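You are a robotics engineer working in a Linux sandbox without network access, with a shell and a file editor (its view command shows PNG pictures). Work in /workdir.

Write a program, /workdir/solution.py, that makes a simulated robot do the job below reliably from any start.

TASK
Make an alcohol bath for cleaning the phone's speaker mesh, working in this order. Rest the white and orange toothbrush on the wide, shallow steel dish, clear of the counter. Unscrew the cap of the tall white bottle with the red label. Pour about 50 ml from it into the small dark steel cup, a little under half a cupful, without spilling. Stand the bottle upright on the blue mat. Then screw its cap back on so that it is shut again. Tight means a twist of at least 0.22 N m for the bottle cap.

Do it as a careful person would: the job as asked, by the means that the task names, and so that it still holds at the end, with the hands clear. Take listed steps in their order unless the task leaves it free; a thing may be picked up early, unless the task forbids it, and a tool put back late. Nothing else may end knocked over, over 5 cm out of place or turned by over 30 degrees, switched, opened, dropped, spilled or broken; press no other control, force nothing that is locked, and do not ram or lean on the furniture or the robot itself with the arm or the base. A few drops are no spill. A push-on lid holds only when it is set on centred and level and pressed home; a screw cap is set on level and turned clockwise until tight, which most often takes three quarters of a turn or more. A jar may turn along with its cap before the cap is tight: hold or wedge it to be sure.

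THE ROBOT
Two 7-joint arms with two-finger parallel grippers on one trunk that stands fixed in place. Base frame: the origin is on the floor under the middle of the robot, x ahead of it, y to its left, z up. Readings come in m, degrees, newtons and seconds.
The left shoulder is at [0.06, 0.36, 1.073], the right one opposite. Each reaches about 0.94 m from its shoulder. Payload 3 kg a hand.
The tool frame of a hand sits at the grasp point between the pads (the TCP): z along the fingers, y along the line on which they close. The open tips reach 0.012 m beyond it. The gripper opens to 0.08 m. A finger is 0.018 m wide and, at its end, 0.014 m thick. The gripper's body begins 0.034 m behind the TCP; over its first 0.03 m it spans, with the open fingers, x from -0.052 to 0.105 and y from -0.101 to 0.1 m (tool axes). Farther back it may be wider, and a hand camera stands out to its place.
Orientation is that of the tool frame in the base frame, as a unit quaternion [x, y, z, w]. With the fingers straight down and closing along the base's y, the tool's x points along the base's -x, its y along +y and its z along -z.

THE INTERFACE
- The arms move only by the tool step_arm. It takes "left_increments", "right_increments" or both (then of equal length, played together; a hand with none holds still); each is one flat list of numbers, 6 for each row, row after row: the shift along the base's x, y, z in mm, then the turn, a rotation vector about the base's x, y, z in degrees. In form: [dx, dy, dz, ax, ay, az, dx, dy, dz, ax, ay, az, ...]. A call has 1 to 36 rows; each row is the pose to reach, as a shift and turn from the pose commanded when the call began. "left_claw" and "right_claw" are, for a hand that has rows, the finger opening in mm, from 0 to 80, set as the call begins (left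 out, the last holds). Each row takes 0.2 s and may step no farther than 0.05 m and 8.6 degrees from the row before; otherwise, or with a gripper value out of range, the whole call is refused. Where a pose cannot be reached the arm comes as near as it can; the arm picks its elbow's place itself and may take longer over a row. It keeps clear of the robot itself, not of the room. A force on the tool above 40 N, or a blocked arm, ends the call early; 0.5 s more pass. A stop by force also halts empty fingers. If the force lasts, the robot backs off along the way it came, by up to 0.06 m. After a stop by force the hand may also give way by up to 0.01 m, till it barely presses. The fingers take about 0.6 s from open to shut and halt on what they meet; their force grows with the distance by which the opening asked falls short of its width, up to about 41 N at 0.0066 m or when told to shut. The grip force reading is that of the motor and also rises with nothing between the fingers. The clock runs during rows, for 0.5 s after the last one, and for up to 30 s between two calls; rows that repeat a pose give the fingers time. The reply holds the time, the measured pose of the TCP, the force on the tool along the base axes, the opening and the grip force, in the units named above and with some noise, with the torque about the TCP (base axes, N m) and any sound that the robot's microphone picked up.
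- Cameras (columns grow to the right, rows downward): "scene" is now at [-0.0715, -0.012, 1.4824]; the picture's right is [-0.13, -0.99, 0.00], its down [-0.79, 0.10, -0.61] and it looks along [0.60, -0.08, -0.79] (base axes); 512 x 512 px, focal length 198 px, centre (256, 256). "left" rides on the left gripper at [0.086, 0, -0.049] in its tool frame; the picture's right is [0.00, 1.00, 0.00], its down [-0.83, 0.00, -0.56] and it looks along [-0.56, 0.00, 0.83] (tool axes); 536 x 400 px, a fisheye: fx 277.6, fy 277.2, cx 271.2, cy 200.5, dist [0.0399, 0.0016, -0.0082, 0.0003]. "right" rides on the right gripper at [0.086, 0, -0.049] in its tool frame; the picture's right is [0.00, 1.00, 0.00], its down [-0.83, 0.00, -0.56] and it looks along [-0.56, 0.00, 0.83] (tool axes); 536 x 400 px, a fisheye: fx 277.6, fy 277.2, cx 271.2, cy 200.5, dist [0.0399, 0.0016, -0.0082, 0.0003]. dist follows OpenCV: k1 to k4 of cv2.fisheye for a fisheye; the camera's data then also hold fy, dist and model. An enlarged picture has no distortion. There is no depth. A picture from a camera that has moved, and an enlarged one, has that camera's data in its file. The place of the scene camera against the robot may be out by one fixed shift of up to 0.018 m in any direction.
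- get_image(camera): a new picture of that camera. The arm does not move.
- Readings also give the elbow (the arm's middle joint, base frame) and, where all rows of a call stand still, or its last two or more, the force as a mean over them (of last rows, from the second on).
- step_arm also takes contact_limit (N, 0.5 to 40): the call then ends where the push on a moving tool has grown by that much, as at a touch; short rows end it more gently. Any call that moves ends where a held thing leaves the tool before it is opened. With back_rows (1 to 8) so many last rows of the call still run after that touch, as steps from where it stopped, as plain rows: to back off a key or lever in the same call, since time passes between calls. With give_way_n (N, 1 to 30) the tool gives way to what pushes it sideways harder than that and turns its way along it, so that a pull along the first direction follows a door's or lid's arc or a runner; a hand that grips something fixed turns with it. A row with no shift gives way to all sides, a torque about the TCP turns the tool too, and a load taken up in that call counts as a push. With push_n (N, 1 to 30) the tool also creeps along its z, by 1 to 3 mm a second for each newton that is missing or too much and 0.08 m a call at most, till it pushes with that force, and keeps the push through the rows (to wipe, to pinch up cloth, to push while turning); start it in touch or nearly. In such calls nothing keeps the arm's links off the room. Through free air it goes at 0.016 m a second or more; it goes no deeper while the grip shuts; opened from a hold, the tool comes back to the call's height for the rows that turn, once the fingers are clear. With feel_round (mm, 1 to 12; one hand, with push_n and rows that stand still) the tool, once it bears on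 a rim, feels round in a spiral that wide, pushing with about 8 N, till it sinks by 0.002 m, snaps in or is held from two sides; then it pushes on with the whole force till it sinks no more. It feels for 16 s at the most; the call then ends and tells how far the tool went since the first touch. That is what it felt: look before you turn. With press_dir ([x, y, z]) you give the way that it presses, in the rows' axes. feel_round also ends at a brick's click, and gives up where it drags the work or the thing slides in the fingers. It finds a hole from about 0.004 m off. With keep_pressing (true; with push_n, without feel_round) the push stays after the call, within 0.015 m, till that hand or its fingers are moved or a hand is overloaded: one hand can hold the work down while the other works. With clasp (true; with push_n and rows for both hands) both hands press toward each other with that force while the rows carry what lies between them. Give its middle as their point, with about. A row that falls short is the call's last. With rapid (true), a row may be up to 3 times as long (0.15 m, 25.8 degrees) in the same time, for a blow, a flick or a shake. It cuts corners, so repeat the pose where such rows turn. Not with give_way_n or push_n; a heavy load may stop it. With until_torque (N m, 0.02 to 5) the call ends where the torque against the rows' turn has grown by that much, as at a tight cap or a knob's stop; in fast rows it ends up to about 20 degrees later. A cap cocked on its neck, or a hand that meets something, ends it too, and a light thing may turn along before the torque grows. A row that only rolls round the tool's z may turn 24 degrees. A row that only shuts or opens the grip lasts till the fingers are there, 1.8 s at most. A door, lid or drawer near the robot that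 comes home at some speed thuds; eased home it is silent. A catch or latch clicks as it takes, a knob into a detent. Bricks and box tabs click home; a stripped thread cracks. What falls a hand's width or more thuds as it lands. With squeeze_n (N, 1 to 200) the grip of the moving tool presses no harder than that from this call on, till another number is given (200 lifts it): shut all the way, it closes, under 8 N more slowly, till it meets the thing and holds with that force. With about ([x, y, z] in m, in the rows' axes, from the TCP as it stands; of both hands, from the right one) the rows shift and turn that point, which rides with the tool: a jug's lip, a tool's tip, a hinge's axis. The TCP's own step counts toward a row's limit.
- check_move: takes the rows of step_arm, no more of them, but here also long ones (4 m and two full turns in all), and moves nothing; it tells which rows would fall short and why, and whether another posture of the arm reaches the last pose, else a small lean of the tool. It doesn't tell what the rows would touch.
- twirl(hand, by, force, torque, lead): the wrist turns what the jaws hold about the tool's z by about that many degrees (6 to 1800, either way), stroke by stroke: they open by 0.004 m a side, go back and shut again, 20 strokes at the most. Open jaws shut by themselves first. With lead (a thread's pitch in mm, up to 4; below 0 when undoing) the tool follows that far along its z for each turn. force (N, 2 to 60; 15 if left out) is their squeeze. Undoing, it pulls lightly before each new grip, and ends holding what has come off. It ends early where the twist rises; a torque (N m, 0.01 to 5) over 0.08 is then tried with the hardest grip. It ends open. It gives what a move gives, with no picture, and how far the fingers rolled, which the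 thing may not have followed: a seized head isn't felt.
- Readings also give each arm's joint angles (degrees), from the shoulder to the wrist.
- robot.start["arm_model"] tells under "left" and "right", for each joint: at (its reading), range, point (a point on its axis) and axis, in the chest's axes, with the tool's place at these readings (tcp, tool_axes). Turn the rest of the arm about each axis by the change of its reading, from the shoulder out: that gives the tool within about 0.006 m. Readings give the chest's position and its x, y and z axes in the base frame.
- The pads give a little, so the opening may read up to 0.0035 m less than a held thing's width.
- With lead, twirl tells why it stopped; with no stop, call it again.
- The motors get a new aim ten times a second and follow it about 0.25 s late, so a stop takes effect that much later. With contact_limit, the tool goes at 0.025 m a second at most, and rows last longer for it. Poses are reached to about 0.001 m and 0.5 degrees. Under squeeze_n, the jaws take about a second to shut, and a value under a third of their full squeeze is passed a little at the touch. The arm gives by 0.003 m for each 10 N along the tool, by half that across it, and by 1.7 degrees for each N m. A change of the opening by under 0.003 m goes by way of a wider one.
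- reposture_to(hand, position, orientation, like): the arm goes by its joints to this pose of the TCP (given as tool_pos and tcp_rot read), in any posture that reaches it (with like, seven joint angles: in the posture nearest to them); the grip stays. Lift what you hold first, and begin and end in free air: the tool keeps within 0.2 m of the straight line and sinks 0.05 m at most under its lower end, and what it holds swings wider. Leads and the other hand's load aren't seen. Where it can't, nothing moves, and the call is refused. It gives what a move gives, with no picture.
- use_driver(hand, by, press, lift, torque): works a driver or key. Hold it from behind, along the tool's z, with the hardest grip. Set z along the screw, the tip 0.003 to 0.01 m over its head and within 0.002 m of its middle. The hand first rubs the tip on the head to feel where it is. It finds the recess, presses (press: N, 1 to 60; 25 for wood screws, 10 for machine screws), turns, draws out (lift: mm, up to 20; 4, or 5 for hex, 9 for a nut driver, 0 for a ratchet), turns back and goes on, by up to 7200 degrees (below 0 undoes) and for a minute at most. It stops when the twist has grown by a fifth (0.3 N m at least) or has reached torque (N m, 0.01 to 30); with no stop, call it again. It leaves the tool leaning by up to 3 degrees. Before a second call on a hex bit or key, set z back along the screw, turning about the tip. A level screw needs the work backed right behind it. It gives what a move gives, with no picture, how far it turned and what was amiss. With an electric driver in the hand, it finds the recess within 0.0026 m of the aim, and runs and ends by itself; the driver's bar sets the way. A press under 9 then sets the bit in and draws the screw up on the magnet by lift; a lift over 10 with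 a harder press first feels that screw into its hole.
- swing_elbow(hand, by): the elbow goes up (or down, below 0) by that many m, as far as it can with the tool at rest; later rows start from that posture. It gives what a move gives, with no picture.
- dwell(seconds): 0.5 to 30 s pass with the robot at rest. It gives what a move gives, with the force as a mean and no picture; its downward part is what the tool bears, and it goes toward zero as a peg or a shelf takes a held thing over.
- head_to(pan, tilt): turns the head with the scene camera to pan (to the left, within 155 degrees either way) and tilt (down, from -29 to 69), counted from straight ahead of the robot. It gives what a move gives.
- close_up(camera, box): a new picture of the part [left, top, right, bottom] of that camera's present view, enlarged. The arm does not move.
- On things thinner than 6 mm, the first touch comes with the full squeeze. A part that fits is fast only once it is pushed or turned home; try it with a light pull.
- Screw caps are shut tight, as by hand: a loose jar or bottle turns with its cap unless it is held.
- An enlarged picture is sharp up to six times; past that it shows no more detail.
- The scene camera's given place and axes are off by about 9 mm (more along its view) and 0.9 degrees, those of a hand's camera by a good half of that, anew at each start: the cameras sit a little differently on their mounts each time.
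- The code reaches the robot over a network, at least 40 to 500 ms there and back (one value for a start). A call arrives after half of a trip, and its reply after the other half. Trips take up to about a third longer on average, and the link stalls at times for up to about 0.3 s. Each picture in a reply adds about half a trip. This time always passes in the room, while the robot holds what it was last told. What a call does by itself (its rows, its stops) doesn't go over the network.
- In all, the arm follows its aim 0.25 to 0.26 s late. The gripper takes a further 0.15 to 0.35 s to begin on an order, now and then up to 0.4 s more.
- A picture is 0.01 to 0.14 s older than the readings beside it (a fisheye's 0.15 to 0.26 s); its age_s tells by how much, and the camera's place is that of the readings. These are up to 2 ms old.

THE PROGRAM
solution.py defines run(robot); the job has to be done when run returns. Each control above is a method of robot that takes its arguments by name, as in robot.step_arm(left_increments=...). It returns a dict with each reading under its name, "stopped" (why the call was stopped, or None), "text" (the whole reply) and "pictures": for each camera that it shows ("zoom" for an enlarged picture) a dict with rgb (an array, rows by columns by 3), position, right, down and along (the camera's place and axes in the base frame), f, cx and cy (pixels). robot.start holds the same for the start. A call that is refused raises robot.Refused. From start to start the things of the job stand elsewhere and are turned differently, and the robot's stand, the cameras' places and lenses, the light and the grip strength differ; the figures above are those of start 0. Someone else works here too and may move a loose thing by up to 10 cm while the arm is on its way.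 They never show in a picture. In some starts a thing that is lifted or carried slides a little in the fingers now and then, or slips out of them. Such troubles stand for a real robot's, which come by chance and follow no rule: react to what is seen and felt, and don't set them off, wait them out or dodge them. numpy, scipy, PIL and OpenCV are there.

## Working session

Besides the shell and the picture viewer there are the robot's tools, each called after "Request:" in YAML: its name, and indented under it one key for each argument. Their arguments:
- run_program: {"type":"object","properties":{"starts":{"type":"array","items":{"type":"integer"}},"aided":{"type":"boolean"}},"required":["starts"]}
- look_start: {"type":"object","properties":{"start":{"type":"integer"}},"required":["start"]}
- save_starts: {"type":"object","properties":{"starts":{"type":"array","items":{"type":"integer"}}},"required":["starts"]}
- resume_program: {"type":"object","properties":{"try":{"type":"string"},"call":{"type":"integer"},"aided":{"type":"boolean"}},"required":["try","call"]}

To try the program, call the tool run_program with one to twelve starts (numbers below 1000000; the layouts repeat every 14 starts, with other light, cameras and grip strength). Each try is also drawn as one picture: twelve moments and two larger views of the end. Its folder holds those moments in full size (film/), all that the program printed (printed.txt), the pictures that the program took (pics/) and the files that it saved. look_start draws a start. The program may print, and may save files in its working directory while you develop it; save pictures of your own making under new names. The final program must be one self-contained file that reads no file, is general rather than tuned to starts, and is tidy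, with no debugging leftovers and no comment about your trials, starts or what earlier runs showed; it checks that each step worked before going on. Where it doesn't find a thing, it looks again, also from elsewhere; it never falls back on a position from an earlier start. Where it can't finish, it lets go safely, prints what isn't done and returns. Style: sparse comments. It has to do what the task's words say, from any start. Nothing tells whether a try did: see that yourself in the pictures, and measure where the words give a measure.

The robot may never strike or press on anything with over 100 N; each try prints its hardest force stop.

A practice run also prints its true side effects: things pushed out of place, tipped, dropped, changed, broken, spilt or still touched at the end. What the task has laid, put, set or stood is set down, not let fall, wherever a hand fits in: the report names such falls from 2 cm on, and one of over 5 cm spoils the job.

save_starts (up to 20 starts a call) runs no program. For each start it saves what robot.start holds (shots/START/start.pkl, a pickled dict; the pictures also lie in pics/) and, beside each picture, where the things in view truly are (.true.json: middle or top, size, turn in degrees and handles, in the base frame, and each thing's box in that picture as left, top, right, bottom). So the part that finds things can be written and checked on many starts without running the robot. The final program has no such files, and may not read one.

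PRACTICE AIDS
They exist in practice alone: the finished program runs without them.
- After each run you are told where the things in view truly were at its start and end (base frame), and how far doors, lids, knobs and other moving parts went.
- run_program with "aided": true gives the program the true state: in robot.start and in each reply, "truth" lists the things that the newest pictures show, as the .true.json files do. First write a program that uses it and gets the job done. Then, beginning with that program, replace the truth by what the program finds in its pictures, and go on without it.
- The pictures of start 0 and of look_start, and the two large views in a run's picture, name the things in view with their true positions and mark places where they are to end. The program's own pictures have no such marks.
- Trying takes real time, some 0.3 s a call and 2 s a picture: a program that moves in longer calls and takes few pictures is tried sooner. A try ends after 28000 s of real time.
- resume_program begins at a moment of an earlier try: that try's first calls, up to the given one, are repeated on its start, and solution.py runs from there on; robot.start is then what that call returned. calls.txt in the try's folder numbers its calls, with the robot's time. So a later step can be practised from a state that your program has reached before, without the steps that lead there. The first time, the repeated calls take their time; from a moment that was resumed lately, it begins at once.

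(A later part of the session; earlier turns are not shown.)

```bash
cd /workdir && sed -n 1000,1375p solution.py
```

```text
            if stage[2] > start[2] + 0.005:
                way.insert(0, (self.pose('right')[0] + (stage[2] - start[2]) * UP, None))
            stopped = self.follow('right', way, step=0.012, spin=2.5, contact_limit=6)
            self.check_bottle()
            if stopped:
                bumps += 1
                foot = foot + 0.01 * UP
            elif part == 1 and self.hold[0] > hold[0] - 0.008:
                return
            if bumps > 3:
                break
        raise Trouble(f'the bottle could not be carried ({stopped})')

    def travel(self, foot, yaw):
        """Carries the bottle there high enough to clear the cup, and round the cup if that lies between."""
        self.tip_up()
        self.park()
        if self.held_foot()[2] < self.level + 0.02:
            self.lift(OVER_CUP)
        y = self.held_foot()[1]
        way = [self.place['cup'] + 0.125 * heading(a) + OVER_CUP * UP for a in (55, 0)]
        for spot in way if y > foot[1] else way[::-1]:
            if (spot[1] - y) * (foot[1] - spot[1]) > 0:
                self.carry(spot, POUR_YAW)
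        self.carry(foot, yaw)

    def set_down(self, spot, hold):
        """Stands the bottle on the spot below it, lets it settle on its foot and grips it again."""
        self.follow('right', [self.side_grip(spot - 0.03 * UP)], step=0.002, contact_limit=3)
        if self.wait(1) > 1.2:
            self.follow('right', [(self.pose('right')[0] - 0.004 * UP, None)], step=0.001, contact_limit=3)
        self.place['bottle'] = at_height(self.held_foot(), spot[2])
        self.grip('right', 80)
        self.hold = hold
        self.go('right', self.side_grip(self.place['bottle']), step=0.01)
        if not self.close_on_bottle():
            raise Slipped('the bottle was lost as it was set down')

    def put_back(self):
        spot, (yaw, hold), self.sound_grip = self.place['bottle'], self.stand, False
        if flat_distance(self.held_foot(), spot) > 0.02:
            self.travel(spot + 0.03 * UP, yaw)
        self.set_down(at_height(self.held_foot(), spot[2]), hold)

    def bring_near(self):
        spot, yaw = self.work_spot()
        self.lift(0.03)
        self.sound_grip = False
        self.carry(spot + 0.03 * UP, yaw)
        self.set_down(spot, LOW_HOLD)

    # The cap

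    def find_top(self, height, radius, feature):
        """The middle of the cap or the mouth; looks from two opposite sides cancel the camera's error."""
        centre = self.place['bottle'] + height * UP
        for rise in (0.055, 0.08):
            fits = []
            for yaw in (-210, -30) if wrist_yaw(self.pose('left')[1]) < -120 else (-30, -210):
                self.go('left', (centre + rise * UP, fingers_down(yaw)), step=0.03)
                fits.append(find_ring(self.zoom('left', centre, 0.07), centre, radius, feature, 0.012))
            found = [c for c, share in fits if share > 0.6 and abs(c[2] - centre[2]) < 0.006]
            if found and flat_distance(found[0], found[-1]) < 0.005:
                return np.mean(found, 0)
        return None

    def holds_cap(self):
        return 0.028 < self.width('left') < 0.036

    def unscrew(self):
        for _ in range(6):
            top = self.find_top(CAP_TOP, CAP_R, 'fall')
            if top is None:
                raise Trouble('the cap was not found on the bottle')
            self.go('left', (top + 0.02 * UP, None))
            self.follow('left', [(top - CAP_GRIP * UP, None)], step=0.003, contact_limit=4)
            self.call('twirl', hand='left', by=-900, force=40, lead=-PITCH)
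            if not self.holds_cap():
                self.grip('left', 0)
                if self.follow('left', [(self.pose('left')[0] + 0.012 * UP, None)], step=0.001, contact_limit=5):
                    self.grip('left', 50)
            self.go('left', (self.pose('left')[0] + 0.05 * UP, None), step=0.005)
            if self.holds_cap():
                return self.find_mouth_top()
            self.grip('left', 50)
        raise Trouble('the cap did not come off')

    def find_mouth_top(self):
        mouth = self.find_top(BOTTLE_H, MOUTH_R, 'rise')
        if mouth is None:
            raise Trouble('the open mouth was not seen')
        return mouth

    def open_bottle(self):
        self.take_bottle()
        self.handle(self.bring_near)
        self.go('left', (self.place['bottle'] + 0.28 * UP, fingers_down(-170)), claw=50)
        self.unscrew()

    def seat_cap(self, mouth):
        """Lowers the cap over the neck, feeling round for it if it lands on the rim."""
        r, rim = fingers_down(-120), mouth + (CAP_H - CAP_GRIP) * UP
        self.go('left', (mouth + 0.055 * UP, r), (rim + 0.008 * UP, r), step=0.02)
        for _ in range(5):
            if not self.holds_cap():
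                raise Trouble('the cap slipped out of the fingers')
            self.trim('left', rim + 0.006 * UP, r)
            self.follow('left', [(rim - 0.014 * UP, r)], step=0.001, contact_limit=3)
            if self.pose('left')[0][2] > rim[2] - 0.007:
                self.call('step_arm', left_increments=[0] * 12, push_n=5, feel_round=4)
            if self.pose('left')[0][2] < rim[2] - 0.007:
                break
        self.grip('left', 44)

    def screw_on(self, mouth):
        """True if the cap came tight and sits home."""
        self.seat_cap(mouth)
        shut = mouth + (CAP_TOP - BOTTLE_H) * UP
        self.follow('left', [(shut + (0.002 - CAP_GRIP) * UP, None)], step=0.002, contact_limit=3)
        for _ in range(2):
            reply = self.call('twirl', hand='left', by=1080, force=30, torque=0.35, lead=PITCH)
            tight = 'torque asked' in (reply['stopped'] or '')
            if tight:
                break
        self.grip('left', 55)
        self.go('left', (self.pose('left')[0] + 0.05 * UP, None), step=0.01)
        top = self.find_top(CAP_TOP, CAP_R, 'fall')
        return tight and top is not None and top[2] < shut[2] + 0.003

    def shut_bottle(self):
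        self.go('left', (self.place['bottle'] + 0.28 * UP, None))
        mouth = self.find_mouth_top()
        for attempt in range(3):
            if self.screw_on(self.unscrew() if attempt else mouth):
                break
        else:
            raise Trouble('the cap would not sit home and tight')
        self.park()
        self.back_out(0.07)
        if not self.glance('left', 'bottle') and not self.glance('right', 'bottle'):
            self.seek('left', 'bottle')
        if flat_distance(self.place['bottle'], mouth) > 0.03:
            raise Trouble('the bottle did not stay in its place')

    # The pour

    def watch_cup(self):
        """Takes the left camera to where it sees the cup's far wall; False if it does not see the cup."""
        for _ in range(3):
            cup = self.place['cup']
            far = flat_distance(cup, SHOULDERS['left'])
            yaw = bearing(cup - SHOULDERS['left']) - np.interp(far, [0.9, 1.05], [25, 8])
            away = max(far - 0.69, 0.3)
            r = fingers_down(yaw, -28)
            eye = cup - away * heading(yaw) + (CUP_H + 1.04 * away) * UP
            self.follow('left', [(eye - r @ CAMERA, r)])
            if not (self.read_cup() or self.glance('left', 'cup')):
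                return False
            if flat_distance(cup, self.place['cup']) < 0.02:
                return True
        return False

    def read_cup(self):
        """A close-up of the cup and the lip above it, if the rim is still about where it was."""
        rim, view = self.fit_rim('left', self.place['cup'] + CUP_H * UP)
        if rim is None:
            return None
        self.place['cup'] = at_height(rim, self.level)
        return view

    def pour_grip(self, tilt, back=0.0):
        """The bottle tipped to the left of the fingers; at no `back` its shoulder is just over the cup's rim.

        The fingers dip as it tips, which keeps the gripper's body off the counter.
        """
        grip, depth, cosine = -self.hold[0], self.hold[2], np.cos(np.radians(tilt))
        r = turn(heading(POUR_YAW), -tilt) @ fingers_level(POUR_YAW + POUR_DIP * min(tilt / 60, 1))
        reach = BOTTLE_H - grip - LIP_PAST
        along = (reach + back) * heading(POUR_YAW + 90) + depth * r[:, 2]
        rise = self.raised + back + max((grip - 0.06) * cosine - 0.0055, (CUP_R - reach) * cosine)
        return self.place['cup'] - along + (POUR_HEIGHT + rise) * UP, r

    def find_mouth(self, view=None):
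        """Notes where the mouth sits in the right hand, in case the bottle has slid or turned."""
        p, r = self.pose('right')
        mouth, reach = self.held_foot() + BOTTLE_H * r[:, 0], 0.008 if view else 0.03
        view = view or self.zoom('left', mouth, 0.11)
        mouth, share = find_ring(view, mouth, MOUTH_R, 'rise', reach, r[:, 0], r.T[[0, 2]])
        if share > 0.4:
            self.hold = (mouth - p) @ r - [BOTTLE_H, 0, 0]
        return share > 0.4

    def on_aim(self, view):
        """True if the close-up shows the cup, and the mouth where it pours into it."""
        if not (view and self.find_mouth(view)):
            return False
        return flat_distance(self.pour_grip(90)[0], self.pose('right')[0]) < 0.006

    def beside_cup(self, back=0.03):
        p, r = self.pour_grip(0, back)
        return at_height(p + r @ self.hold, self.level + OVER_CUP)

    def tip_up(self):
        upright = self.pose('right')[1][2, 0]
        if upright < 0.98:
            way = [self.pour_grip(60, 0.02)] if upright < 0.5 else []
            self.go('right', *way, self.pour_grip(0, 0.03), step=0.01, spin=4)
            self.check_bottle()

    def aim(self, tilt):
        """Tips the bottle to just short of pouring, checking cup and mouth on the way."""
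        aside = 0.03
        for _ in range(6):
            self.tip_up()
            if not self.watch_cup():
                aside = min(aside + 0.06, 0.15)
                self.carry(self.beside_cup(aside), POUR_YAW)
                continue
            self.carry(self.beside_cup(), POUR_YAW)
            if not self.read_cup():
                continue
            self.go('right', self.pour_grip(tilt - 12, 0.02), spin=4)
            self.check_bottle()
            if self.find_mouth() and self.read_cup():
                if self.follow('right', [self.pour_grip(tilt)], step=0.004, spin=2, contact_limit=4):
                    self.raised += 0.015
                    continue
                self.trim('right', *self.pour_grip(tilt))
                view = self.read_cup()
                if self.on_aim(view):
                    return view
        raise Trouble('the bottle could not be brought over the cup')

    def tip(self, tilt, spin=0.5):
        """Tips the bottle over the cup, and gives the tilt that it reached."""
        self.follow('right', [self.pour_grip(tilt)], spin=spin)
        return float(np.degrees(np.arccos(self.pose('right')[1][2, 0])))

    def wall(self, view):
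        return far_wall(view, self.place['cup'] + CUP_H * UP)

    def gauge(self, view, before):
        return max(cup_volume(before, self.wall(view)), self.poured)

    def weigh(self, seconds):
        """The millilitres that the bottle has lost."""
        return (self.full - self.wait(seconds)) / ML_WEIGHT

    def run_out(self, before):
        """Pours one helping, tips back and rises clear; True if the bottle had stopped running by itself."""
        felt, levels, seen, spent = [], [], self.poured, False
        tilt = self.tip(self.tilt)
        while not spent and tilt < 110:
            felt.append(self.weigh(1))
            least = np.mean(felt[-6:]) - 15 - 50 / len(felt)
            if least > seen + 25:       # far too light: the cup's rim may bear it
                self.raised += 0.002
                break
            view = self.read_cup()
            if not self.on_aim(view):
                break
            seen = self.gauge(view, before)
            levels.append(max(seen, least))
            if levels[-1] > DOSE - 2.5:
                break
            steady = len(levels) > 2 and np.ptp(levels[-3:]) < 2.6
            dry = len(levels) > 1 and max(levels) < 1
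            if dry or steady and 30 < levels[-1] and max(levels) < DOSE - 9:
                tilt, levels = self.tip(tilt + tilt_step(levels[-1])), []
            else:
                spent = steady or len(levels) > 7
        self.tilt = max(self.tilt, tilt)
        self.tip(tilt - 4, spin=1.5)
        self.wait(3)
        self.go('right', (self.pose('right')[0] + 0.006 * UP, None), step=0.002)
        return spent

    def measure(self, before):
        """Notes the amount in the cup from its settled level, unless the bottle's weight says otherwise."""
        felt, view = self.weigh(8), self.read_cup()
        seen = self.gauge(view, before) if view else np.inf
        if seen > DOSE - 4 or abs(seen - felt) > 25:
            felt = (self.weigh(30) + self.weigh(30)) / 2
            seen = seen if abs(seen - felt) < 18 else felt
        self.poured = seen
        return view

    def fill_cup(self):
        if self.stand[1] is HIGH_HOLD:
            self.bring_near()
        self.travel(self.beside_cup(), POUR_YAW)
        dry = float(np.interp(self.wait(5), [2.6, 5], [81, 40]))
        self.tilt, view = max(self.tilt, dry), None
        for _ in range(16):
            if not self.on_aim(view):
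                before = self.wall(self.aim(dry))
            self.full = self.full or (self.wait(30) + self.wait(30)) / 2
            spent = self.run_out(before)
            view = self.measure(before)
            if self.poured > DOSE - 4:
                return
            if spent:
                self.tilt += tilt_step(self.poured)

    def pour(self):
        self.handle(self.fill_cup)
        if self.poured < DOSE - 15:
            raise Trouble(f'the cup holds only about {self.poured:.0f} ml')
        if self.poured > DOSE + 15:
            print('Not done right: too much was poured.')

    # The mat

    def mat_spot(self):
        grid, inside = self.blue
        points = grid.points(self.level)
        worth = np.minimum(inside, 0.055) - 0.15 * np.linalg.norm(points - self.place['mat'], axis=-1)
        worth += 0.5 * np.minimum(np.linalg.norm(points - self.place['dish'], axis=-1), 0.2)
        return grid.peaks(worth, self.level + MAT_H / 2, 1, 0.01)[0][0]

    def bring_to_mat(self):
        self.tip_up()
        self.park()
        self.refind('left', 'mat')
        for _ in range(3):
            spot = self.mat_spot()
            self.travel(spot + 0.035 * UP, MAT_YAW)
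            if self.glance('left', 'mat') and depth_in(spot, self.outline) > BOTTLE_R:
                return self.set_down(spot, LOW_HOLD)
        raise Trouble('no place on the mat was reached')

    def stand_bottle(self):
        self.handle(self.bring_to_mat)

    # Giving up

    def free_right(self):
        if self.holds_bottle():
            self.put_back()
        if self.pose('right')[0][2] < self.level + 0.2:
            self.back_out(0.07)

    def free_left(self):
        if self.state['left_finger_force'] > 10 and self.width('left') > 0.003:
            self.park()
            spot = self.place['mat'] + [-0.04, 0.11, 0]
            self.go('left', (spot + 0.28 * UP, fingers_down(-90)), (spot + 0.05 * UP, None), step=0.025)
            self.follow('left', [(spot, None)], step=0.002, contact_limit=3)
        self.grip('left', 55)
        self.park()

    def let_go(self):
        """Sets down what is held and clears the hands."""
        for free in (self.free_right, self.free_left):
            try:
                free()
            except (Trouble, self.robot.Refused) as trouble:
                print(f'A hand could not be cleared: {trouble}.')


def run(robot):
    job = Job(robot)
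    steps = [('finding the things', job.survey),
             ('resting the toothbrush on the dish', job.lay_brush),
             ('opening the bottle', job.open_bottle),
             ('pouring 50 ml into the cup', job.pour),
             ('standing the bottle on the mat', job.stand_bottle),
             ('shutting the bottle', job.shut_bottle)]
    for i, (_, step) in enumerate(steps):
        try:
            step()
        except (Trouble, robot.Refused) as trouble:
            job.let_go()
            print(f'Stopped: {trouble}. Not done: {", ".join(name for name, _ in steps[i:])}.')
            return
    print(f'Done: the cup holds about {job.poured:.0f} ml.')
```

Request:
run_program:
  starts: [516,517,518,519,520,521,522,523,524,525,530,531]

```text
start 516: the program ran to its end; ended at 726 s after 278 calls; force stops 0; side effects: none; picture: runs/040_start516/film.png
truly, at the start (base frame, m): toothbrush middle [0.506, 0.033, 0.809], turned -113.0 degrees; steel parts dish middle [0.8, 0.11, 0.821], turned -90.0 degrees; alcohol bottle middle [0.517, -0.193, 0.893], turned -111.0 degrees; steel rinse cup middle [0.59, -0.432, 0.826], turned 87.0 degrees; silicone repair mat middle [0.578, 0.137, 0.802], turned -90.0 degrees; bottle cap middle [0.517, -0.193, 0.98], turned -111.0 degrees; pry pick middle [0.571, 0.243, 0.802], turned -80.0 degrees; sim tray middle [0.671, 0.136, 0.803], turned -100.0 degrees; phone back cover middle [0.68, 0.223, 0.808], turned 94.0 degrees; pink screwdriver middle [0.698, 0.068, 0.806], turned 83.0 degrees; opened phone middle [0.519, 0.39, 0.811], turned -80.0 degrees; used display pouch middle [0.618, 0.387, 0.806], turned 169.0 degrees
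truly, at the end (base frame, m): toothbrush middle [0.831, 0.099, 0.836], turned 165.0 degrees; steel parts dish middle [0.8, 0.11, 0.821], turned -90.0 degrees; alcohol bottle middle [0.576, 0.135, 0.895], turned -88.0 degrees; steel rinse cup middle [0.59, -0.432, 0.826], turned 87.0 degrees; silicone repair mat middle [0.578, 0.137, 0.802], turned -90.0 degrees; bottle cap middle [0.576, 0.135, 0.982], turned -108.0 degrees; sim tray middle [0.671, 0.136, 0.803], turned -100.0 degrees; sim card middle [0.671, 0.137, 0.803], turned -101.0 degrees; pink screwdriver middle [0.698, 0.068, 0.807], turned 83.0 degrees; pink swivel cap middle [0.705, 0.123, 0.808], turned to -0.0 degrees (shut 0.0, open 360.0); pry pick middle [0.571, 0.243, 0.802], turned -80.0 degrees; glue tube middle [0.708, -0.049, 0.809], turned -165.0 degrees; tape roll middle [0.758, 0.004, 0.816], turned -31.0 degrees; phone back cover middle [0.68, 0.223, 0.808], turned 94.0 degrees; microfibre cloth middle [0.638, -0.124, 0.805]; opened phone middle [0.519, 0.39, 0.81], turned -80.0 degrees
truly, parts that move: pink swivel cap turns from 0 (shut) to 360 (open) degrees: -0 at the start, -0 to -0 on the way, -0 at the end
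Done: the cup holds about 51 ml.

start 517: the program ran to its end; ended at 725 s after 281 calls; force stops 0; side effects: none; picture: runs/040_start517/film.png
truly, at the start (base frame, m): toothbrush middle [0.456, 0.033, 0.809], turned -113.0 degrees; steel parts dish middle [0.75, 0.11, 0.821], turned -90.0 degrees; alcohol bottle middle [0.495, -0.188, 0.893], turned 132.0 degrees; steel rinse cup middle [0.521, -0.449, 0.826], turned 175.0 degrees; silicone repair mat middle [0.528, 0.137, 0.802], turned -90.0 degrees; bottle cap middle [0.495, -0.188, 0.98], turned 132.0 degrees; red lead middle [0.626, -0.298, 0.805]; black wrapper middle [0.587, -0.199, 0.8]; battery pack middle [0.676, -0.326, 0.815], turned -37.0 degrees; main board middle [0.5, -0.53, 0.801], turned -78.0 degrees; pry pick middle [0.521, 0.243, 0.802], turned -80.0 degrees; sim tray middle [0.621, 0.136, 0.803], turned -100.0 degrees; short lead middle [0.682, -0.283, 0.803]; phone back cover middle [0.63, 0.223, 0.808], turned 94.0 degrees; microfibre cloth middle [0.588, -0.124, 0.805]; pink swivel cap middle [0.655, 0.123, 0.808], turned to -0.0 degrees (shut 0.0, open 360.0)
truly, at the end (base frame, m): toothbrush middle [0.788, 0.095, 0.839], turned 163.0 degrees; steel parts dish middle [0.75, 0.11, 0.821], turned -90.0 degrees; alcohol bottle middle [0.527, 0.135, 0.895], turned 148.0 degrees; steel rinse cup middle [0.521, -0.449, 0.826], turned 175.0 degrees; silicone repair mat middle [0.528, 0.137, 0.802], turned -90.0 degrees; bottle cap middle [0.527, 0.135, 0.982], turned 124.0 degrees; sim tray middle [0.621, 0.136, 0.803], turned -99.0 degrees; sim card middle [0.621, 0.137, 0.803], turned -101.0 degrees; pink screwdriver middle [0.648, 0.068, 0.806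], turned 83.0 degrees; pink swivel cap middle [0.655, 0.123, 0.808], turned to -0.0 degrees (shut 0.0, open 360.0); glue tube middle [0.658, -0.049, 0.809], turned -165.0 degrees; pry pick middle [0.521, 0.243, 0.802], turned -80.0 degrees; tape roll middle [0.708, 0.004, 0.816], turned -31.0 degrees; phone back cover middle [0.63, 0.223, 0.808], turned 94.0 degrees; microfibre cloth middle [0.588, -0.124, 0.805]; old battery middle [0.64, -0.132, 0.802], turned -124.0 degrees
truly, parts that move: pink swivel cap turns from 0 (shut) to 360 (open) degrees: -0 at the start, -0 to -0 on the way, -0 at the end
Done: the cup holds about 49 ml.

start 518: the program ran to its end; ended at 783 s after 301 calls; force stops 0; side effects: none; picture: runs/040_start518/film.png
truly, at the start (base frame, m): toothbrush middle [0.556, 0.033, 0.809], turned -113.0 degrees; steel parts dish middle [0.85, 0.11, 0.821], turned -90.0 degrees; alcohol bottle middle [0.545, -0.196, 0.893], turned -27.0 degrees; steel rinse cup middle [0.573, -0.346, 0.826], turned -151.0 degrees; silicone repair mat middle [0.628, 0.137, 0.802], turned -90.0 degrees; bottle cap middle [0.545, -0.196, 0.98], turned -27.0 degrees; pry pick middle [0.621, 0.243, 0.802], turned -80.0 degrees; sim tray middle [0.721, 0.136, 0.803], turned -100.0 degrees; phone back cover middle [0.73, 0.223, 0.808], turned 94.0 degrees; opened phone middle [0.569, 0.39, 0.811], turned -80.0 degrees; pink swivel cap middle [0.755, 0.123, 0.808], turned to -0.0 degrees (shut 0.0, open 360.0); pink screwdriver middle [0.748, 0.068, 0.806], turned 83.0 degrees; used display pouch middle [0.668, 0.387, 0.806], turned 169.0 degrees; red lead middle [0.726, -0.298, 0.805]
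truly, at the end (base frame, m): toothbrush middle [0.891, 0.094, 0.839], turned 165.0 degrees; steel parts dish middle [0.85, 0.11, 0.821], turned -90.0 degrees; alcohol bottle middle [0.626, 0.138, 0.895], turned -2.0 degrees; steel rinse cup middle [0.573, -0.346, 0.826], turned -151.0 degrees; silicone repair mat middle [0.628, 0.137, 0.802], turned -90.0 degrees; bottle cap middle [0.626, 0.138, 0.982], turned 160.0 degrees; sim tray middle [0.721, 0.136, 0.803], turned -100.0 degrees; sim card middle [0.721, 0.137, 0.803], turned -101.0 degrees; pink screwdriver middle [0.748, 0.068, 0.806], turned 83.0 degrees; pink swivel cap middle [0.755, 0.123, 0.808], turned to 0.0 degrees (shut 0.0, open 360.0); pry pick middle [0.621, 0.243, 0.802], turned -80.0 degrees; glue tube middle [0.758, -0.049, 0.809], turned -165.0 degrees; tape roll middle [0.808, 0.004, 0.816], turned -31.0 degrees; phone back cover middle [0.73, 0.223, 0.808], turned 94.0 degrees; microfibre cloth middle [0.688, -0.124, 0.805]; opened phone middle [0.569, 0.39, 0.81], turned -80.0 degrees
truly, parts that move: pink swivel cap turns from 0 (shut) to 360 (open) degrees: -0 at the start, -0 to -0 on the way, 0 at the end
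Done: the cup holds about 51 ml.

start 519: the program ran to its end; ended at 652 s after 278 calls; force stops 0; side effects: none; picture: runs/040_start519/film.png
truly, at the start (base frame, m): toothbrush middle [0.506, 0.033, 0.809], turned -113.0 degrees; steel parts dish middle [0.8, 0.11, 0.821], turned -90.0 degrees; alcohol bottle middle [0.487, -0.173, 0.893], turned -174.0 degrees; steel rinse cup middle [0.53, -0.338, 0.826], turned 124.0 degrees; silicone repair mat middle [0.578, 0.137, 0.802], turned -90.0 degrees; bottle cap middle [0.487, -0.173, 0.98], turned -174.0 degrees; pry pick middle [0.571, 0.243, 0.802], turned -80.0 degrees; sim tray middle [0.671, 0.136, 0.803], turned -100.0 degrees; phone back cover middle [0.68, 0.223, 0.808], turned 94.0 degrees; pink swivel cap middle [0.705, 0.123, 0.808], turned to -0.0 degrees (shut 0.0, open 360.0); pink screwdriver middle [0.698, 0.068, 0.806], turned 83.0 degrees; opened phone middle [0.519, 0.39, 0.811], turned -80.0 degrees; used display pouch middle [0.618, 0.387, 0.806], turned 169.0 degrees; tape roll middle [0.758, 0.004, 0.816], turned -31.0 degrees; lens blister middle [0.762, 0.343, 0.802], turned -93.0 degrees; glue tube middle [0.708, -0.049, 0.809], turned -165.0 degrees
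truly, at the end (base frame, m): toothbrush middle [0.838, 0.095, 0.839], turned 164.0 degrees; steel parts dish middle [0.8, 0.11, 0.821], turned -90.0 degrees; alcohol bottle middle [0.579, 0.138, 0.895], turned -158.0 degrees; steel rinse cup middle [0.53, -0.338, 0.826], turned 124.0 degrees; silicone repair mat middle [0.578, 0.137, 0.802], turned -90.0 degrees; bottle cap middle [0.579, 0.138, 0.982], turned 153.0 degrees; sim tray middle [0.671, 0.136, 0.803], turned -99.0 degrees; pink screwdriver middle [0.698, 0.068, 0.806], turned 83.0 degrees; sim card middle [0.671, 0.137, 0.803], turned -101.0 degrees; pink swivel cap middle [0.705, 0.123, 0.808], turned to 0.0 degrees (shut 0.0, open 360.0); glue tube middle [0.708, -0.049, 0.809], turned -165.0 degrees; pry pick middle [0.571, 0.243, 0.802], turned -80.0 degrees; tape roll middle [0.758, 0.004, 0.816], turned -31.0 degrees; phone back cover middle [0.68, 0.224, 0.808], turned 94.0 degrees; microfibre cloth middle [0.638, -0.124, 0.805]; opened phone middle [0.519, 0.39, 0.81], turned -80.0 degrees
truly, parts that move: pink swivel cap turns from 0 (shut) to 360 (open) degrees: -0 at the start, -0 to -0 on the way, 0 at the end
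Done: the cup holds about 49 ml.

start 520: the program ran to its end; ended at 723 s after 279 calls; force stops 0; side effects: none; picture: runs/040_start520/film.png
truly, at the start (base frame, m): toothbrush middle [0.506, 0.033, 0.809], turned -113.0 degrees; steel parts dish middle [0.8, 0.11, 0.821], turned -90.0 degrees; alcohol bottle middle [0.519, -0.372, 0.893], turned 136.0 degrees; steel rinse cup middle [0.679, -0.454, 0.826], turned -33.0 degrees; silicone repair mat middle [0.578, 0.137, 0.802], turned -90.0 degrees; bottle cap middle [0.519, -0.372, 0.98], turned 136.0 degrees; main board middle [0.55, -0.53, 0.801], turned -78.0 degrees; red lead middle [0.676, -0.298, 0.805]; black wrapper middle [0.637, -0.199, 0.8]; battery pack middle [0.725, -0.326, 0.815], turned -37.0 degrees
truly, at the end (base frame, m): toothbrush middle [0.831, 0.098, 0.836], turned 165.0 degrees; steel parts dish middle [0.8, 0.11, 0.821], turned -90.0 degrees; alcohol bottle middle [0.577, 0.132, 0.895], turned 165.0 degrees; steel rinse cup middle [0.679, -0.454, 0.826], turned -33.0 degrees; silicone repair mat middle [0.578, 0.137, 0.802], turned -90.0 degrees; bottle cap middle [0.577, 0.132, 0.982], turned -37.0 degrees; sim tray middle [0.671, 0.136, 0.803], turned -100.0 degrees; pink screwdriver middle [0.698, 0.068, 0.806], turned 83.0 degrees; sim card middle [0.671, 0.137, 0.803], turned -101.0 degrees; pink swivel cap middle [0.705, 0.123, 0.808], turned to 0.0 degrees (shut 0.0, open 360.0); glue tube middle [0.708, -0.049, 0.809], turned -165.0 degrees; pry pick middle [0.571, 0.243, 0.802], turned -80.0 degrees; tape roll middle [0.758, 0.004, 0.816], turned -31.0 degrees; phone back cover middle [0.68, 0.223, 0.808], turned 94.0 degrees; microfibre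 cloth middle [0.637, -0.125, 0.805]; old battery middle [0.69, -0.132, 0.802], turned -124.0 degrees
truly, parts that move: pink swivel cap turns from 0 (shut) to 360 (open) degrees: -0 at the start, -0 to -0 on the way, 0 at the end; third left small parts cabinet drawer slides from 0 (shut) to 125 (open) mm: 0 at the start, 0 to 0 on the way, 0 at the end; second left small parts cabinet drawer slides from 0 (shut) to 125 (open) mm: 0 at the start, 0 to 0 on the way, 0 at the end
Done: the cup holds about 48 ml.

start 521: the program ran to its end; ended at 727 s after 283 calls; force stops 0; side effects: none; picture: runs/040_start521/film.png
truly, at the start (base frame, m): toothbrush middle [0.556, -0.017, 0.809], turned -113.0 degrees; steel parts dish middle [0.85, 0.06, 0.821], turned -90.0 degrees; alcohol bottle middle [0.621, -0.279, 0.893], turned 34.0 degrees; steel rinse cup middle [0.684, -0.479, 0.826], turned 179.0 degrees; silicone repair mat middle [0.628, 0.087, 0.802], turned -90.0 degrees; bottle cap middle [0.621, -0.279, 0.98], turned 34.0 degrees; pry pick middle [0.621, 0.193, 0.802], turned -80.0 degrees; sim tray middle [0.721, 0.086, 0.803], turned -100.0 degrees; pink screwdriver middle [0.748, 0.018, 0.806], turned 83.0 degrees
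truly, at the end (base frame, m): toothbrush middle [0.886, 0.046, 0.838], turned 162.0 degrees; steel parts dish middle [0.85, 0.06, 0.821], turned -90.0 degrees; alcohol bottle middle [0.613, 0.097, 0.895], turned 74.0 degrees; steel rinse cup middle [0.684, -0.479, 0.826], turned 179.0 degrees; silicone repair mat middle [0.628, 0.087, 0.802], turned -90.0 degrees; bottle cap middle [0.613, 0.097, 0.982], turned -128.0 degrees; sim tray middle [0.721, 0.086, 0.803], turned -100.0 degrees; sim card middle [0.721, 0.087, 0.803], turned -101.0 degrees; pink screwdriver middle [0.748, 0.018, 0.806], turned 83.0 degrees; pink swivel cap middle [0.755, 0.073, 0.808], turned to 0.0 degrees (shut 0.0, open 360.0); pry pick middle [0.621, 0.193, 0.802], turned -80.0 degrees; phone back cover middle [0.73, 0.173, 0.808], turned 94.0 degrees; glue tube middle [0.758, -0.099, 0.809], turned -165.0 degrees; opened phone middle [0.569, 0.34, 0.81], turned -80.0 degrees; tape roll middle [0.808, -0.046, 0.816], turned -31.0 degrees; microfibre cloth middle [0.687, -0.175, 0.805]
truly, parts that move: pink swivel cap turns from 0 (shut) to 360 (open) degrees: -0 at the start, -0 to -0 on the way, 0 at the end; green swivel cap turns from 0 (shut) to 360 (open) degrees: 0 at the start, 0 to 0 on the way, 0 at the end
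Done: the cup holds about 50 ml.

start 522: the program ran to its end; ended at 661 s after 271 calls; force stops 0; side effects: none; picture: runs/040_start522/film.png
truly, at the start (base frame, m): toothbrush middle [0.506, 0.033, 0.809], turned -113.0 degrees; steel parts dish middle [0.8, 0.11, 0.821], turned -90.0 degrees; alcohol bottle middle [0.535, -0.125, 0.893], turned 84.0 degrees; steel rinse cup middle [0.517, -0.384, 0.826], turned -152.0 degrees; silicone repair mat middle [0.578, 0.137, 0.802], turned -90.0 degrees; bottle cap middle [0.535, -0.125, 0.98], turned 84.0 degrees; pink swivel cap middle [0.705, 0.123, 0.808], turned to -0.0 degrees (shut 0.0, open 360.0); sim tray middle [0.671, 0.136, 0.803], turned -100.0 degrees; pink screwdriver middle [0.698, 0.068, 0.806], turned 83.0 degrees; phone back cover middle [0.68, 0.223, 0.808], turned 94.0 degrees; pry pick middle [0.571, 0.243, 0.802], turned -80.0 degrees; tape roll middle [0.758, 0.004, 0.816], turned -31.0 degrees; glue tube middle [0.708, -0.049, 0.809], turned -165.0 degrees
truly, at the end (base frame, m): toothbrush middle [0.839, 0.094, 0.839], turned 164.0 degrees; steel parts dish middle [0.8, 0.11, 0.821], turned -90.0 degrees; alcohol bottle middle [0.577, 0.138, 0.895], turned 101.0 degrees; steel rinse cup middle [0.517, -0.384, 0.826], turned -152.0 degrees; silicone repair mat middle [0.578, 0.137, 0.802], turned -90.0 degrees; bottle cap middle [0.577, 0.138, 0.982], turned -103.0 degrees; sim tray middle [0.671, 0.136, 0.803], turned -100.0 degrees; sim card middle [0.671, 0.137, 0.803], turned -101.0 degrees; pink screwdriver middle [0.698, 0.068, 0.806], turned 83.0 degrees; pink swivel cap middle [0.705, 0.123, 0.808], turned to -0.0 degrees (shut 0.0, open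 360.0); pry pick middle [0.571, 0.243, 0.802], turned -80.0 degrees; glue tube middle [0.708, -0.049, 0.809], turned -165.0 degrees; tape roll middle [0.758, 0.004, 0.816], turned -31.0 degrees; phone back cover middle [0.68, 0.224, 0.808], turned 94.0 degrees; microfibre cloth middle [0.637, -0.124, 0.805]; opened phone middle [0.519, 0.39, 0.809], turned -80.0 degrees
truly, parts that move: pink swivel cap turns from 0 (shut) to 360 (open) degrees: -0 at the start, -0 to -0 on the way, -0 at the end
Done: the cup holds about 51 ml.

start 523: the program ran to its end; ended at 685 s after 283 calls; force stops 0; side effects: none; picture: runs/040_start523/film.png
truly, at the start (base frame, m): toothbrush middle [0.456, 0.033, 0.809], turned -113.0 degrees; steel parts dish middle [0.75, 0.11, 0.821], turned -90.0 degrees; alcohol bottle middle [0.467, -0.353, 0.893], turned -1.0 degrees; steel rinse cup middle [0.57, -0.446, 0.826], turned 126.0 degrees; silicone repair mat middle [0.528, 0.137, 0.802], turned -90.0 degrees; bottle cap middle [0.467, -0.353, 0.98], turned -1.0 degrees; main board middle [0.5, -0.53, 0.801], turned -78.0 degrees; pink screwdriver middle [0.648, 0.068, 0.806], turned 83.0 degrees; sim tray middle [0.621, 0.136, 0.803], turned -100.0 degrees; pink swivel cap middle [0.655, 0.123, 0.808], turned to -0.0 degrees (shut 0.0, open 360.0); glue tube middle [0.658, -0.049, 0.809], turned -165.0 degrees
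truly, at the end (base frame, m): toothbrush middle [0.78, 0.096, 0.836], turned 163.0 degrees; steel parts dish middle [0.75, 0.11, 0.821], turned -90.0 degrees; alcohol bottle middle [0.526, 0.136, 0.895], turned 26.0 degrees; steel rinse cup middle [0.57, -0.446, 0.826], turned 126.0 degrees; silicone repair mat middle [0.528, 0.137, 0.802], turned -90.0 degrees; bottle cap middle [0.526, 0.136, 0.982], turned -5.0 degrees; sim tray middle [0.621, 0.136, 0.803], turned -100.0 degrees; sim card middle [0.621, 0.137, 0.803], turned -101.0 degrees; pink screwdriver middle [0.648, 0.068, 0.806], turned 83.0 degrees; pink swivel cap middle [0.655, 0.123, 0.808], turned to 0.0 degrees (shut 0.0, open 360.0); glue tube middle [0.658, -0.049, 0.809], turned -165.0 degrees; pry pick middle [0.521, 0.243, 0.802], turned -80.0 degrees; phone back cover middle [0.63, 0.223, 0.808], turned 94.0 degrees; tape roll middle [0.708, 0.004, 0.816], turned -31.0 degrees; microfibre cloth middle [0.587, -0.125, 0.805]; old battery middle [0.64, -0.132, 0.802], turned -124.0 degrees
truly, parts that move: pink swivel cap turns from 0 (shut) to 360 (open) degrees: -0 at the start, -0 to -0 on the way, 0 at the end
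Done: the cup holds about 49 ml.

start 524: the program ran to its end; ended at 639 s after 259 calls; force stops 0; side effects: none; picture: runs/040_start524/film.png
truly, at the start (base frame, m): toothbrush middle [0.506, -0.017, 0.809], turned -113.0 degrees; steel parts dish middle [0.8, 0.06, 0.821], turned -90.0 degrees; alcohol bottle middle [0.553, -0.226, 0.893], turned 9.0 degrees; steel rinse cup middle [0.56, -0.355, 0.826], turned -60.0 degrees; silicone repair mat middle [0.578, 0.087, 0.802], turned -90.0 degrees; bottle cap middle [0.553, -0.226, 0.98], turned 9.0 degrees; black wrapper middle [0.637, -0.249, 0.8]; red lead middle [0.676, -0.348, 0.805]; microfibre cloth middle [0.637, -0.175, 0.805]; camera module middle [0.675, -0.199, 0.806], turned -115.0 degrees; battery pack middle [0.725, -0.376, 0.815], turned -37.0 degrees; short lead middle [0.732, -0.333, 0.803]; old battery middle [0.69, -0.182, 0.802], turned -124.0 degrees; teal phone middle [0.756, -0.264, 0.806], turned -89.0 degrees; pry pick middle [0.571, 0.193, 0.802], turned -80.0 degrees; phone back cover middle [0.68, 0.173, 0.808], turned 94.0 degrees
truly, at the end (base frame, m): toothbrush middle [0.84, 0.042, 0.84], turned 161.0 degrees; steel parts dish middle [0.8, 0.06, 0.821], turned -90.0 degrees; alcohol bottle middle [0.57, 0.084, 0.895], turned 42.0 degrees; steel rinse cup middle [0.56, -0.355, 0.826], turned -60.0 degrees; silicone repair mat middle [0.578, 0.087, 0.802], turned -90.0 degrees; bottle cap middle [0.57, 0.084, 0.982], turned 19.0 degrees; sim tray middle [0.671, 0.086, 0.803], turned -100.0 degrees; sim card middle [0.671, 0.087, 0.803], turned -101.0 degrees; pink screwdriver middle [0.698, 0.018, 0.806], turned 83.0 degrees; pink swivel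 cap middle [0.705, 0.073, 0.808], turned to 0.0 degrees (shut 0.0, open 360.0); pry pick middle [0.571, 0.193, 0.802], turned -80.0 degrees; glue tube middle [0.708, -0.099, 0.809], turned -165.0 degrees; tape roll middle [0.758, -0.046, 0.816], turned -31.0 degrees; phone back cover middle [0.68, 0.173, 0.808], turned 94.0 degrees; opened phone middle [0.519, 0.34, 0.809], turned -80.0 degrees; microfibre cloth middle [0.637, -0.175, 0.805]
truly, parts that move: pink swivel cap turns from 0 (shut) to 360 (open) degrees: -0 at the start, -0 to -0 on the way, 0 at the end; green swivel cap turns from 0 (shut) to 360 (open) degrees: 0 at the start, 0 to 0 on the way, 0 at the end
Done: the cup holds about 52 ml.

start 525: the program ran to its end; ended at 781 s after 285 calls; force stops 0; side effects: none; picture: runs/040_start525/film.png
truly, at the start (base frame, m): toothbrush middle [0.506, -0.017, 0.809], turned -113.0 degrees; steel parts dish middle [0.8, 0.06, 0.821], turned -90.0 degrees; alcohol bottle middle [0.501, -0.328, 0.893], turned 71.0 degrees; steel rinse cup middle [0.594, -0.492, 0.826], turned -153.0 degrees; silicone repair mat middle [0.578, 0.087, 0.802], turned -90.0 degrees; bottle cap middle [0.501, -0.328, 0.98], turned 71.0 degrees; main board middle [0.55, -0.58, 0.801], turned -78.0 degrees; red lead middle [0.676, -0.348, 0.805]; battery pack middle [0.726, -0.376, 0.815], turned -37.0 degrees; black wrapper middle [0.637, -0.249, 0.8]; short lead middle [0.732, -0.333, 0.803]; pink screwdriver middle [0.698, 0.018, 0.806], turned 83.0 degrees; sim tray middle [0.671, 0.086, 0.803], turned -100.0 degrees; pink swivel cap middle [0.705, 0.073, 0.808], turned to -0.0 degrees (shut 0.0, open 360.0); pliers middle [0.55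, -0.708, 0.808], turned -10.0 degrees
truly, at the end (base frame, m): toothbrush middle [0.837, 0.042, 0.839], turned 161.0 degrees; steel parts dish middle [0.8, 0.06, 0.821], turned -90.0 degrees; alcohol bottle middle [0.579, 0.092, 0.895], turned 101.0 degrees; steel rinse cup middle [0.594, -0.492, 0.826], turned -153.0 degrees; silicone repair mat middle [0.578, 0.087, 0.802], turned -90.0 degrees; bottle cap middle [0.579, 0.092, 0.982], turned 76.0 degrees; sim tray middle [0.671, 0.086, 0.803], turned -100.0 degrees; pink screwdriver middle [0.698, 0.018, 0.806], turned 83.0 degrees; sim card middle [0.671, 0.087, 0.803], turned -101.0 degrees; pink swivel cap middle [0.705, 0.073, 0.808], turned to 0.0 degrees (shut 0.0, open 360.0); glue tube middle [0.708, -0.099, 0.809], turned -165.0 degrees; pry pick middle [0.572, 0.193, 0.802], turned -80.0 degrees; tape roll middle [0.758, -0.046, 0.816], turned -31.0 degrees; phone back cover middle [0.68, 0.173, 0.808], turned 94.0 degrees; microfibre cloth middle [0.638, -0.174, 0.805]; opened phone middle [0.519, 0.34, 0.81], turned -80.0 degrees
truly, parts that move: pink swivel cap turns from 0 (shut) to 360 (open) degrees: -0 at the start, -0 to -0 on the way, 0 at the end; green swivel cap turns from 0 (shut) to 360 (open) degrees: 0 at the start, 0 to 0 on the way, 0 at the end; red swivel cap turns from 0 (shut) to 360 (open) degrees: 0.1 at the start, 0.1 to 0.1 on the way, 0.1 at the end
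Done: the cup holds about 48 ml.

start 530: the program ran to its end; ended at 688 s after 231 calls; force stops 0; side effects: none; picture: runs/040_start530/film.png
truly, at the start (base frame, m): toothbrush middle [0.506, 0.033, 0.809], turned -113.0 degrees; steel parts dish middle [0.8, 0.11, 0.821], turned -90.0 degrees; alcohol bottle middle [0.517, -0.193, 0.893], turned -111.0 degrees; steel rinse cup middle [0.59, -0.432, 0.826], turned 87.0 degrees; silicone repair mat middle [0.578, 0.137, 0.802], turned -90.0 degrees; bottle cap middle [0.517, -0.193, 0.98], turned -111.0 degrees; sim tray middle [0.671, 0.136, 0.803], turned -100.0 degrees; pink swivel cap middle [0.705, 0.123, 0.808], turned to -0.0 degrees (shut 0.0, open 360.0); pry pick middle [0.571, 0.243, 0.802], turned -80.0 degrees; pink screwdriver middle [0.698, 0.068, 0.806], turned 83.0 degrees; red lead middle [0.676, -0.298, 0.805]; phone back cover middle [0.68, 0.223, 0.808], turned 94.0 degrees; battery pack middle [0.726, -0.326, 0.815], turned -37.0 degrees; black wrapper middle [0.637, -0.199, 0.8]; short lead middle [0.732, -0.283, 0.803]; main board middle [0.55, -0.53, 0.801], turned -78.0 degrees
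truly, at the end (base frame, m): toothbrush middle [0.828, 0.1, 0.836], turned 166.0 degrees; steel parts dish middle [0.8, 0.11, 0.821], turned -90.0 degrees; alcohol bottle middle [0.576, 0.137, 0.895], turned -91.0 degrees; steel rinse cup middle [0.59, -0.432, 0.826], turned 87.0 degrees; silicone repair mat middle [0.578, 0.137, 0.802], turned -90.0 degrees; bottle cap middle [0.576, 0.137, 0.982], turned -112.0 degrees; sim tray middle [0.671, 0.136, 0.803], turned -100.0 degrees; sim card middle [0.671, 0.137, 0.803], turned -101.0 degrees; pink screwdriver middle [0.698, 0.068, 0.806], turned 83.0 degrees; pink swivel cap middle [0.705, 0.123, 0.808], turned to -0.0 degrees (shut 0.0, open 360.0); glue tube middle [0.708, -0.049, 0.809], turned -165.0 degrees; pry pick middle [0.571, 0.243, 0.802], turned -80.0 degrees; tape roll middle [0.758, 0.004, 0.816], turned -31.0 degrees; phone back cover middle [0.68, 0.223, 0.808], turned 94.0 degrees; microfibre cloth middle [0.638, -0.124, 0.805]; old battery middle [0.69, -0.132, 0.802], turned -124.0 degrees
truly, parts that move: pink swivel cap turns from 0 (shut) to 360 (open) degrees: -0 at the start, -0 to -0 on the way, -0 at the end
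Done: the cup holds about 48 ml.

start 531: the program ran to its end; ended at 95 s after 42 calls; force stops 0; side effects: none; picture: runs/040_start531/film.png
truly, at the start (base frame, m): toothbrush middle [0.456, 0.033, 0.809], turned -113.0 degrees; steel parts dish middle [0.75, 0.11, 0.821], turned -90.0 degrees; alcohol bottle middle [0.495, -0.188, 0.893], turned 132.0 degrees; steel rinse cup middle [0.521, -0.449, 0.826], turned 175.0 degrees; silicone repair mat middle [0.528, 0.137, 0.802], turned -90.0 degrees; bottle cap middle [0.495, -0.188, 0.98], turned 132.0 degrees; red lead middle [0.626, -0.298, 0.805]; black wrapper middle [0.587, -0.199, 0.8]; pry pick middle [0.521, 0.243, 0.802], turned -80.0 degrees; battery pack middle [0.676, -0.326, 0.815], turned -37.0 degrees; sim tray middle [0.621, 0.136, 0.803], turned -100.0 degrees; microfibre cloth middle [0.588, -0.124, 0.805]; camera module middle [0.625, -0.149, 0.806], turned -115.0 degrees; phone back cover middle [0.63, 0.223, 0.808], turned 94.0 degrees; pink swivel cap middle [0.655, 0.123, 0.808], turned to -0.0 degrees (shut 0.0, open 360.0); short lead middle [0.682, -0.283, 0.803]
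truly, at the end (base frame, m): toothbrush middle [0.488, 0.25, 0.807], turned -87.0 degrees; steel parts dish middle [0.75, 0.11, 0.821], turned -90.0 degrees; alcohol bottle middle [0.495, -0.188, 0.893], turned 132.0 degrees; steel rinse cup middle [0.521, -0.449, 0.826], turned 175.0 degrees; silicone repair mat middle [0.528, 0.137, 0.802], turned -90.0 degrees; bottle cap middle [0.495, -0.188, 0.98], turned 132.0 degrees; pry pick middle [0.521, 0.243, 0.802], turned -80.0 degrees; phone back cover middle [0.63, 0.223, 0.808], turned 94.0 degrees; sim card middle [0.621, 0.137, 0.803], turned -101.0 degrees; sim tray middle [0.621, 0.136, 0.803], turned -100.0 degrees; red lead middle [0.626, -0.298, 0.805]; pink swivel cap middle [0.655, 0.123, 0.808], turned to -0.0 degrees (shut 0.0, open 360.0); battery pack middle [0.676, -0.326, 0.815], turned -37.0 degrees; used display pouch middle [0.568, 0.388, 0.805], turned 169.0 degrees; speaker mesh middle [0.521, -0.449, 0.805], turned 175.0 degrees; short lead middle [0.682, -0.283, 0.803]
truly, parts that move: pink swivel cap turns from 0 (shut) to 360 (open) degrees: -0 at the start, -0 to -0 on the way, -0 at the end
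Stopped: the dish did not stay in one place. Not done: resting the toothbrush on the dish, opening the bottle, pouring 50 ml into the cup, standing the bottle on the mat, shutting the bottle.
```

View /workdir/runs/040_start531/film.png

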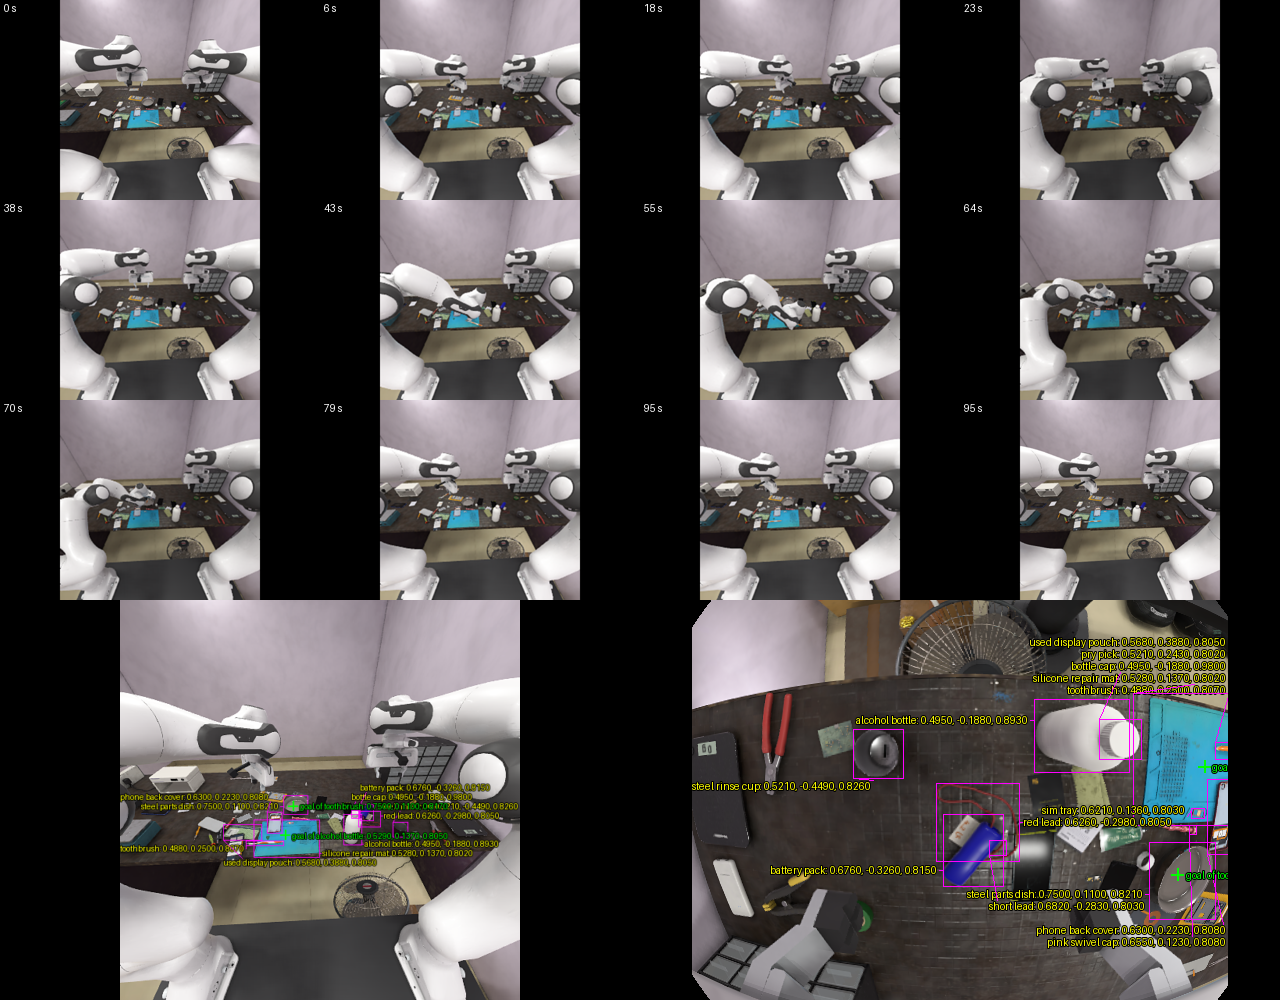

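```bash
cd /workdir; cut -c1-160 runs/040_start531/calls.txt; ls runs/040_start531 runs/040_start531/pics; ls dev; cat mk.sh
```

```text
1 3.2 s step_arm
2 3.6 s get_image
3 4.2 s get_image
4 6.4 s dwell
5 6.8 s get_image
6 10.4 s step_arm
7 10.8 s get_image
8 11.4 s get_image
9 15.2 s step_arm
10 15.6 s get_image
11 16.3 s get_image
12 18.4 s dwell
13 18.8 s get_image
14 22.4 s step_arm
15 22.8 s get_image
16 23.4 s get_image
17 26.2 s step_arm
18 26.6 s get_image
19 27.3 s get_image
20 37.5 s close_up
21 42.7 s step_arm
22 43.1 s get_image
23 46.1 s step_arm
24 46.5 s get_image
25 49.5 s step_arm
26 53.1 s step_arm
27 54.7 s step_arm
28 56.6 s step_arm
29 59.1 s step_arm
30 64.5 s step_arm
31 64.9 s get_image
32 66.8 s step_arm
33 67.3 s get_image
34 69.2 s step_arm
35 69.6 s get_image
36 71.4 s step_arm
37 71.8 s get_image
38 79.0 s step_arm
39 83.7 s step_arm
40 88.5 s step_arm
41 90.9 s step_arm
42 95.2 s step_arm
runs/040_start531:
calls.txt
film
film.png
pics
printed.txt
solution.py

runs/040_start531/pics:
000_left.json
000_left.png
000_right.json
000_right.png
000_scene.json
000_scene.png
002_left.json
002_left.png
003_right.json
003_right.png
006_right.json
006_right.png
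008_left.json
008_left.png
009_right.json
009_right.png
012_left.json
012_left.png
013_right.json
013_right.png
016_right.json
016_right.png
018_left.json
018_left.png
019_right.json
019_right.png
022_left.json
022_left.png
023_right.json
023_right.png
024_zoom.json
024_zoom.png
028_left.json
028_left.png
030_left.json
030_left.png
040_left.json
040_left.png
042_left.json
042_left.png
044_left.json
044_left.png
047_left.json
047_left.png
base0.py
cups.py
exp1.py
exp2.py
exp3.py
exp4.py
film2.py
flow.py
hooks1.py
inject.py
kin.py
log.py
p1_geom.py
p2_view.py
p3_find.py
p4_fit.py
p5_rig.py
p6_job.py
pf.py
pourfilm.py
resume.py
run1.py
run2.py
search1.py
sheet.py
sheet2.py
stages.py
t1.py
t10.py
t11.py
t12.py
t13.py
t14.py
t15.py
t16.py
t17.py
t18.py
t2.py
t3.py
t4.py
t5.py
t6.py
t7.py
t8.py
t9.py
tail.py
tools.py
wet.py
wet2.py
x_dose.py
x_gap.py
x_low.py
x_pour.py
#!/bin/bash
cd /workdir; cat dev/p[0-9]_*.py "$@" > solution.py; [ $# -gt 0 ] && sed -i "s/^        self.poured = seen$/        print('POURED', round(seen, 1), round(felt, 1), round(self.full, 2), round(self.tilt, 2))\n&/" solution.py; python3 -c "import ast;ast.parse(open('solution.py').read())"; wc -l solution.py
```

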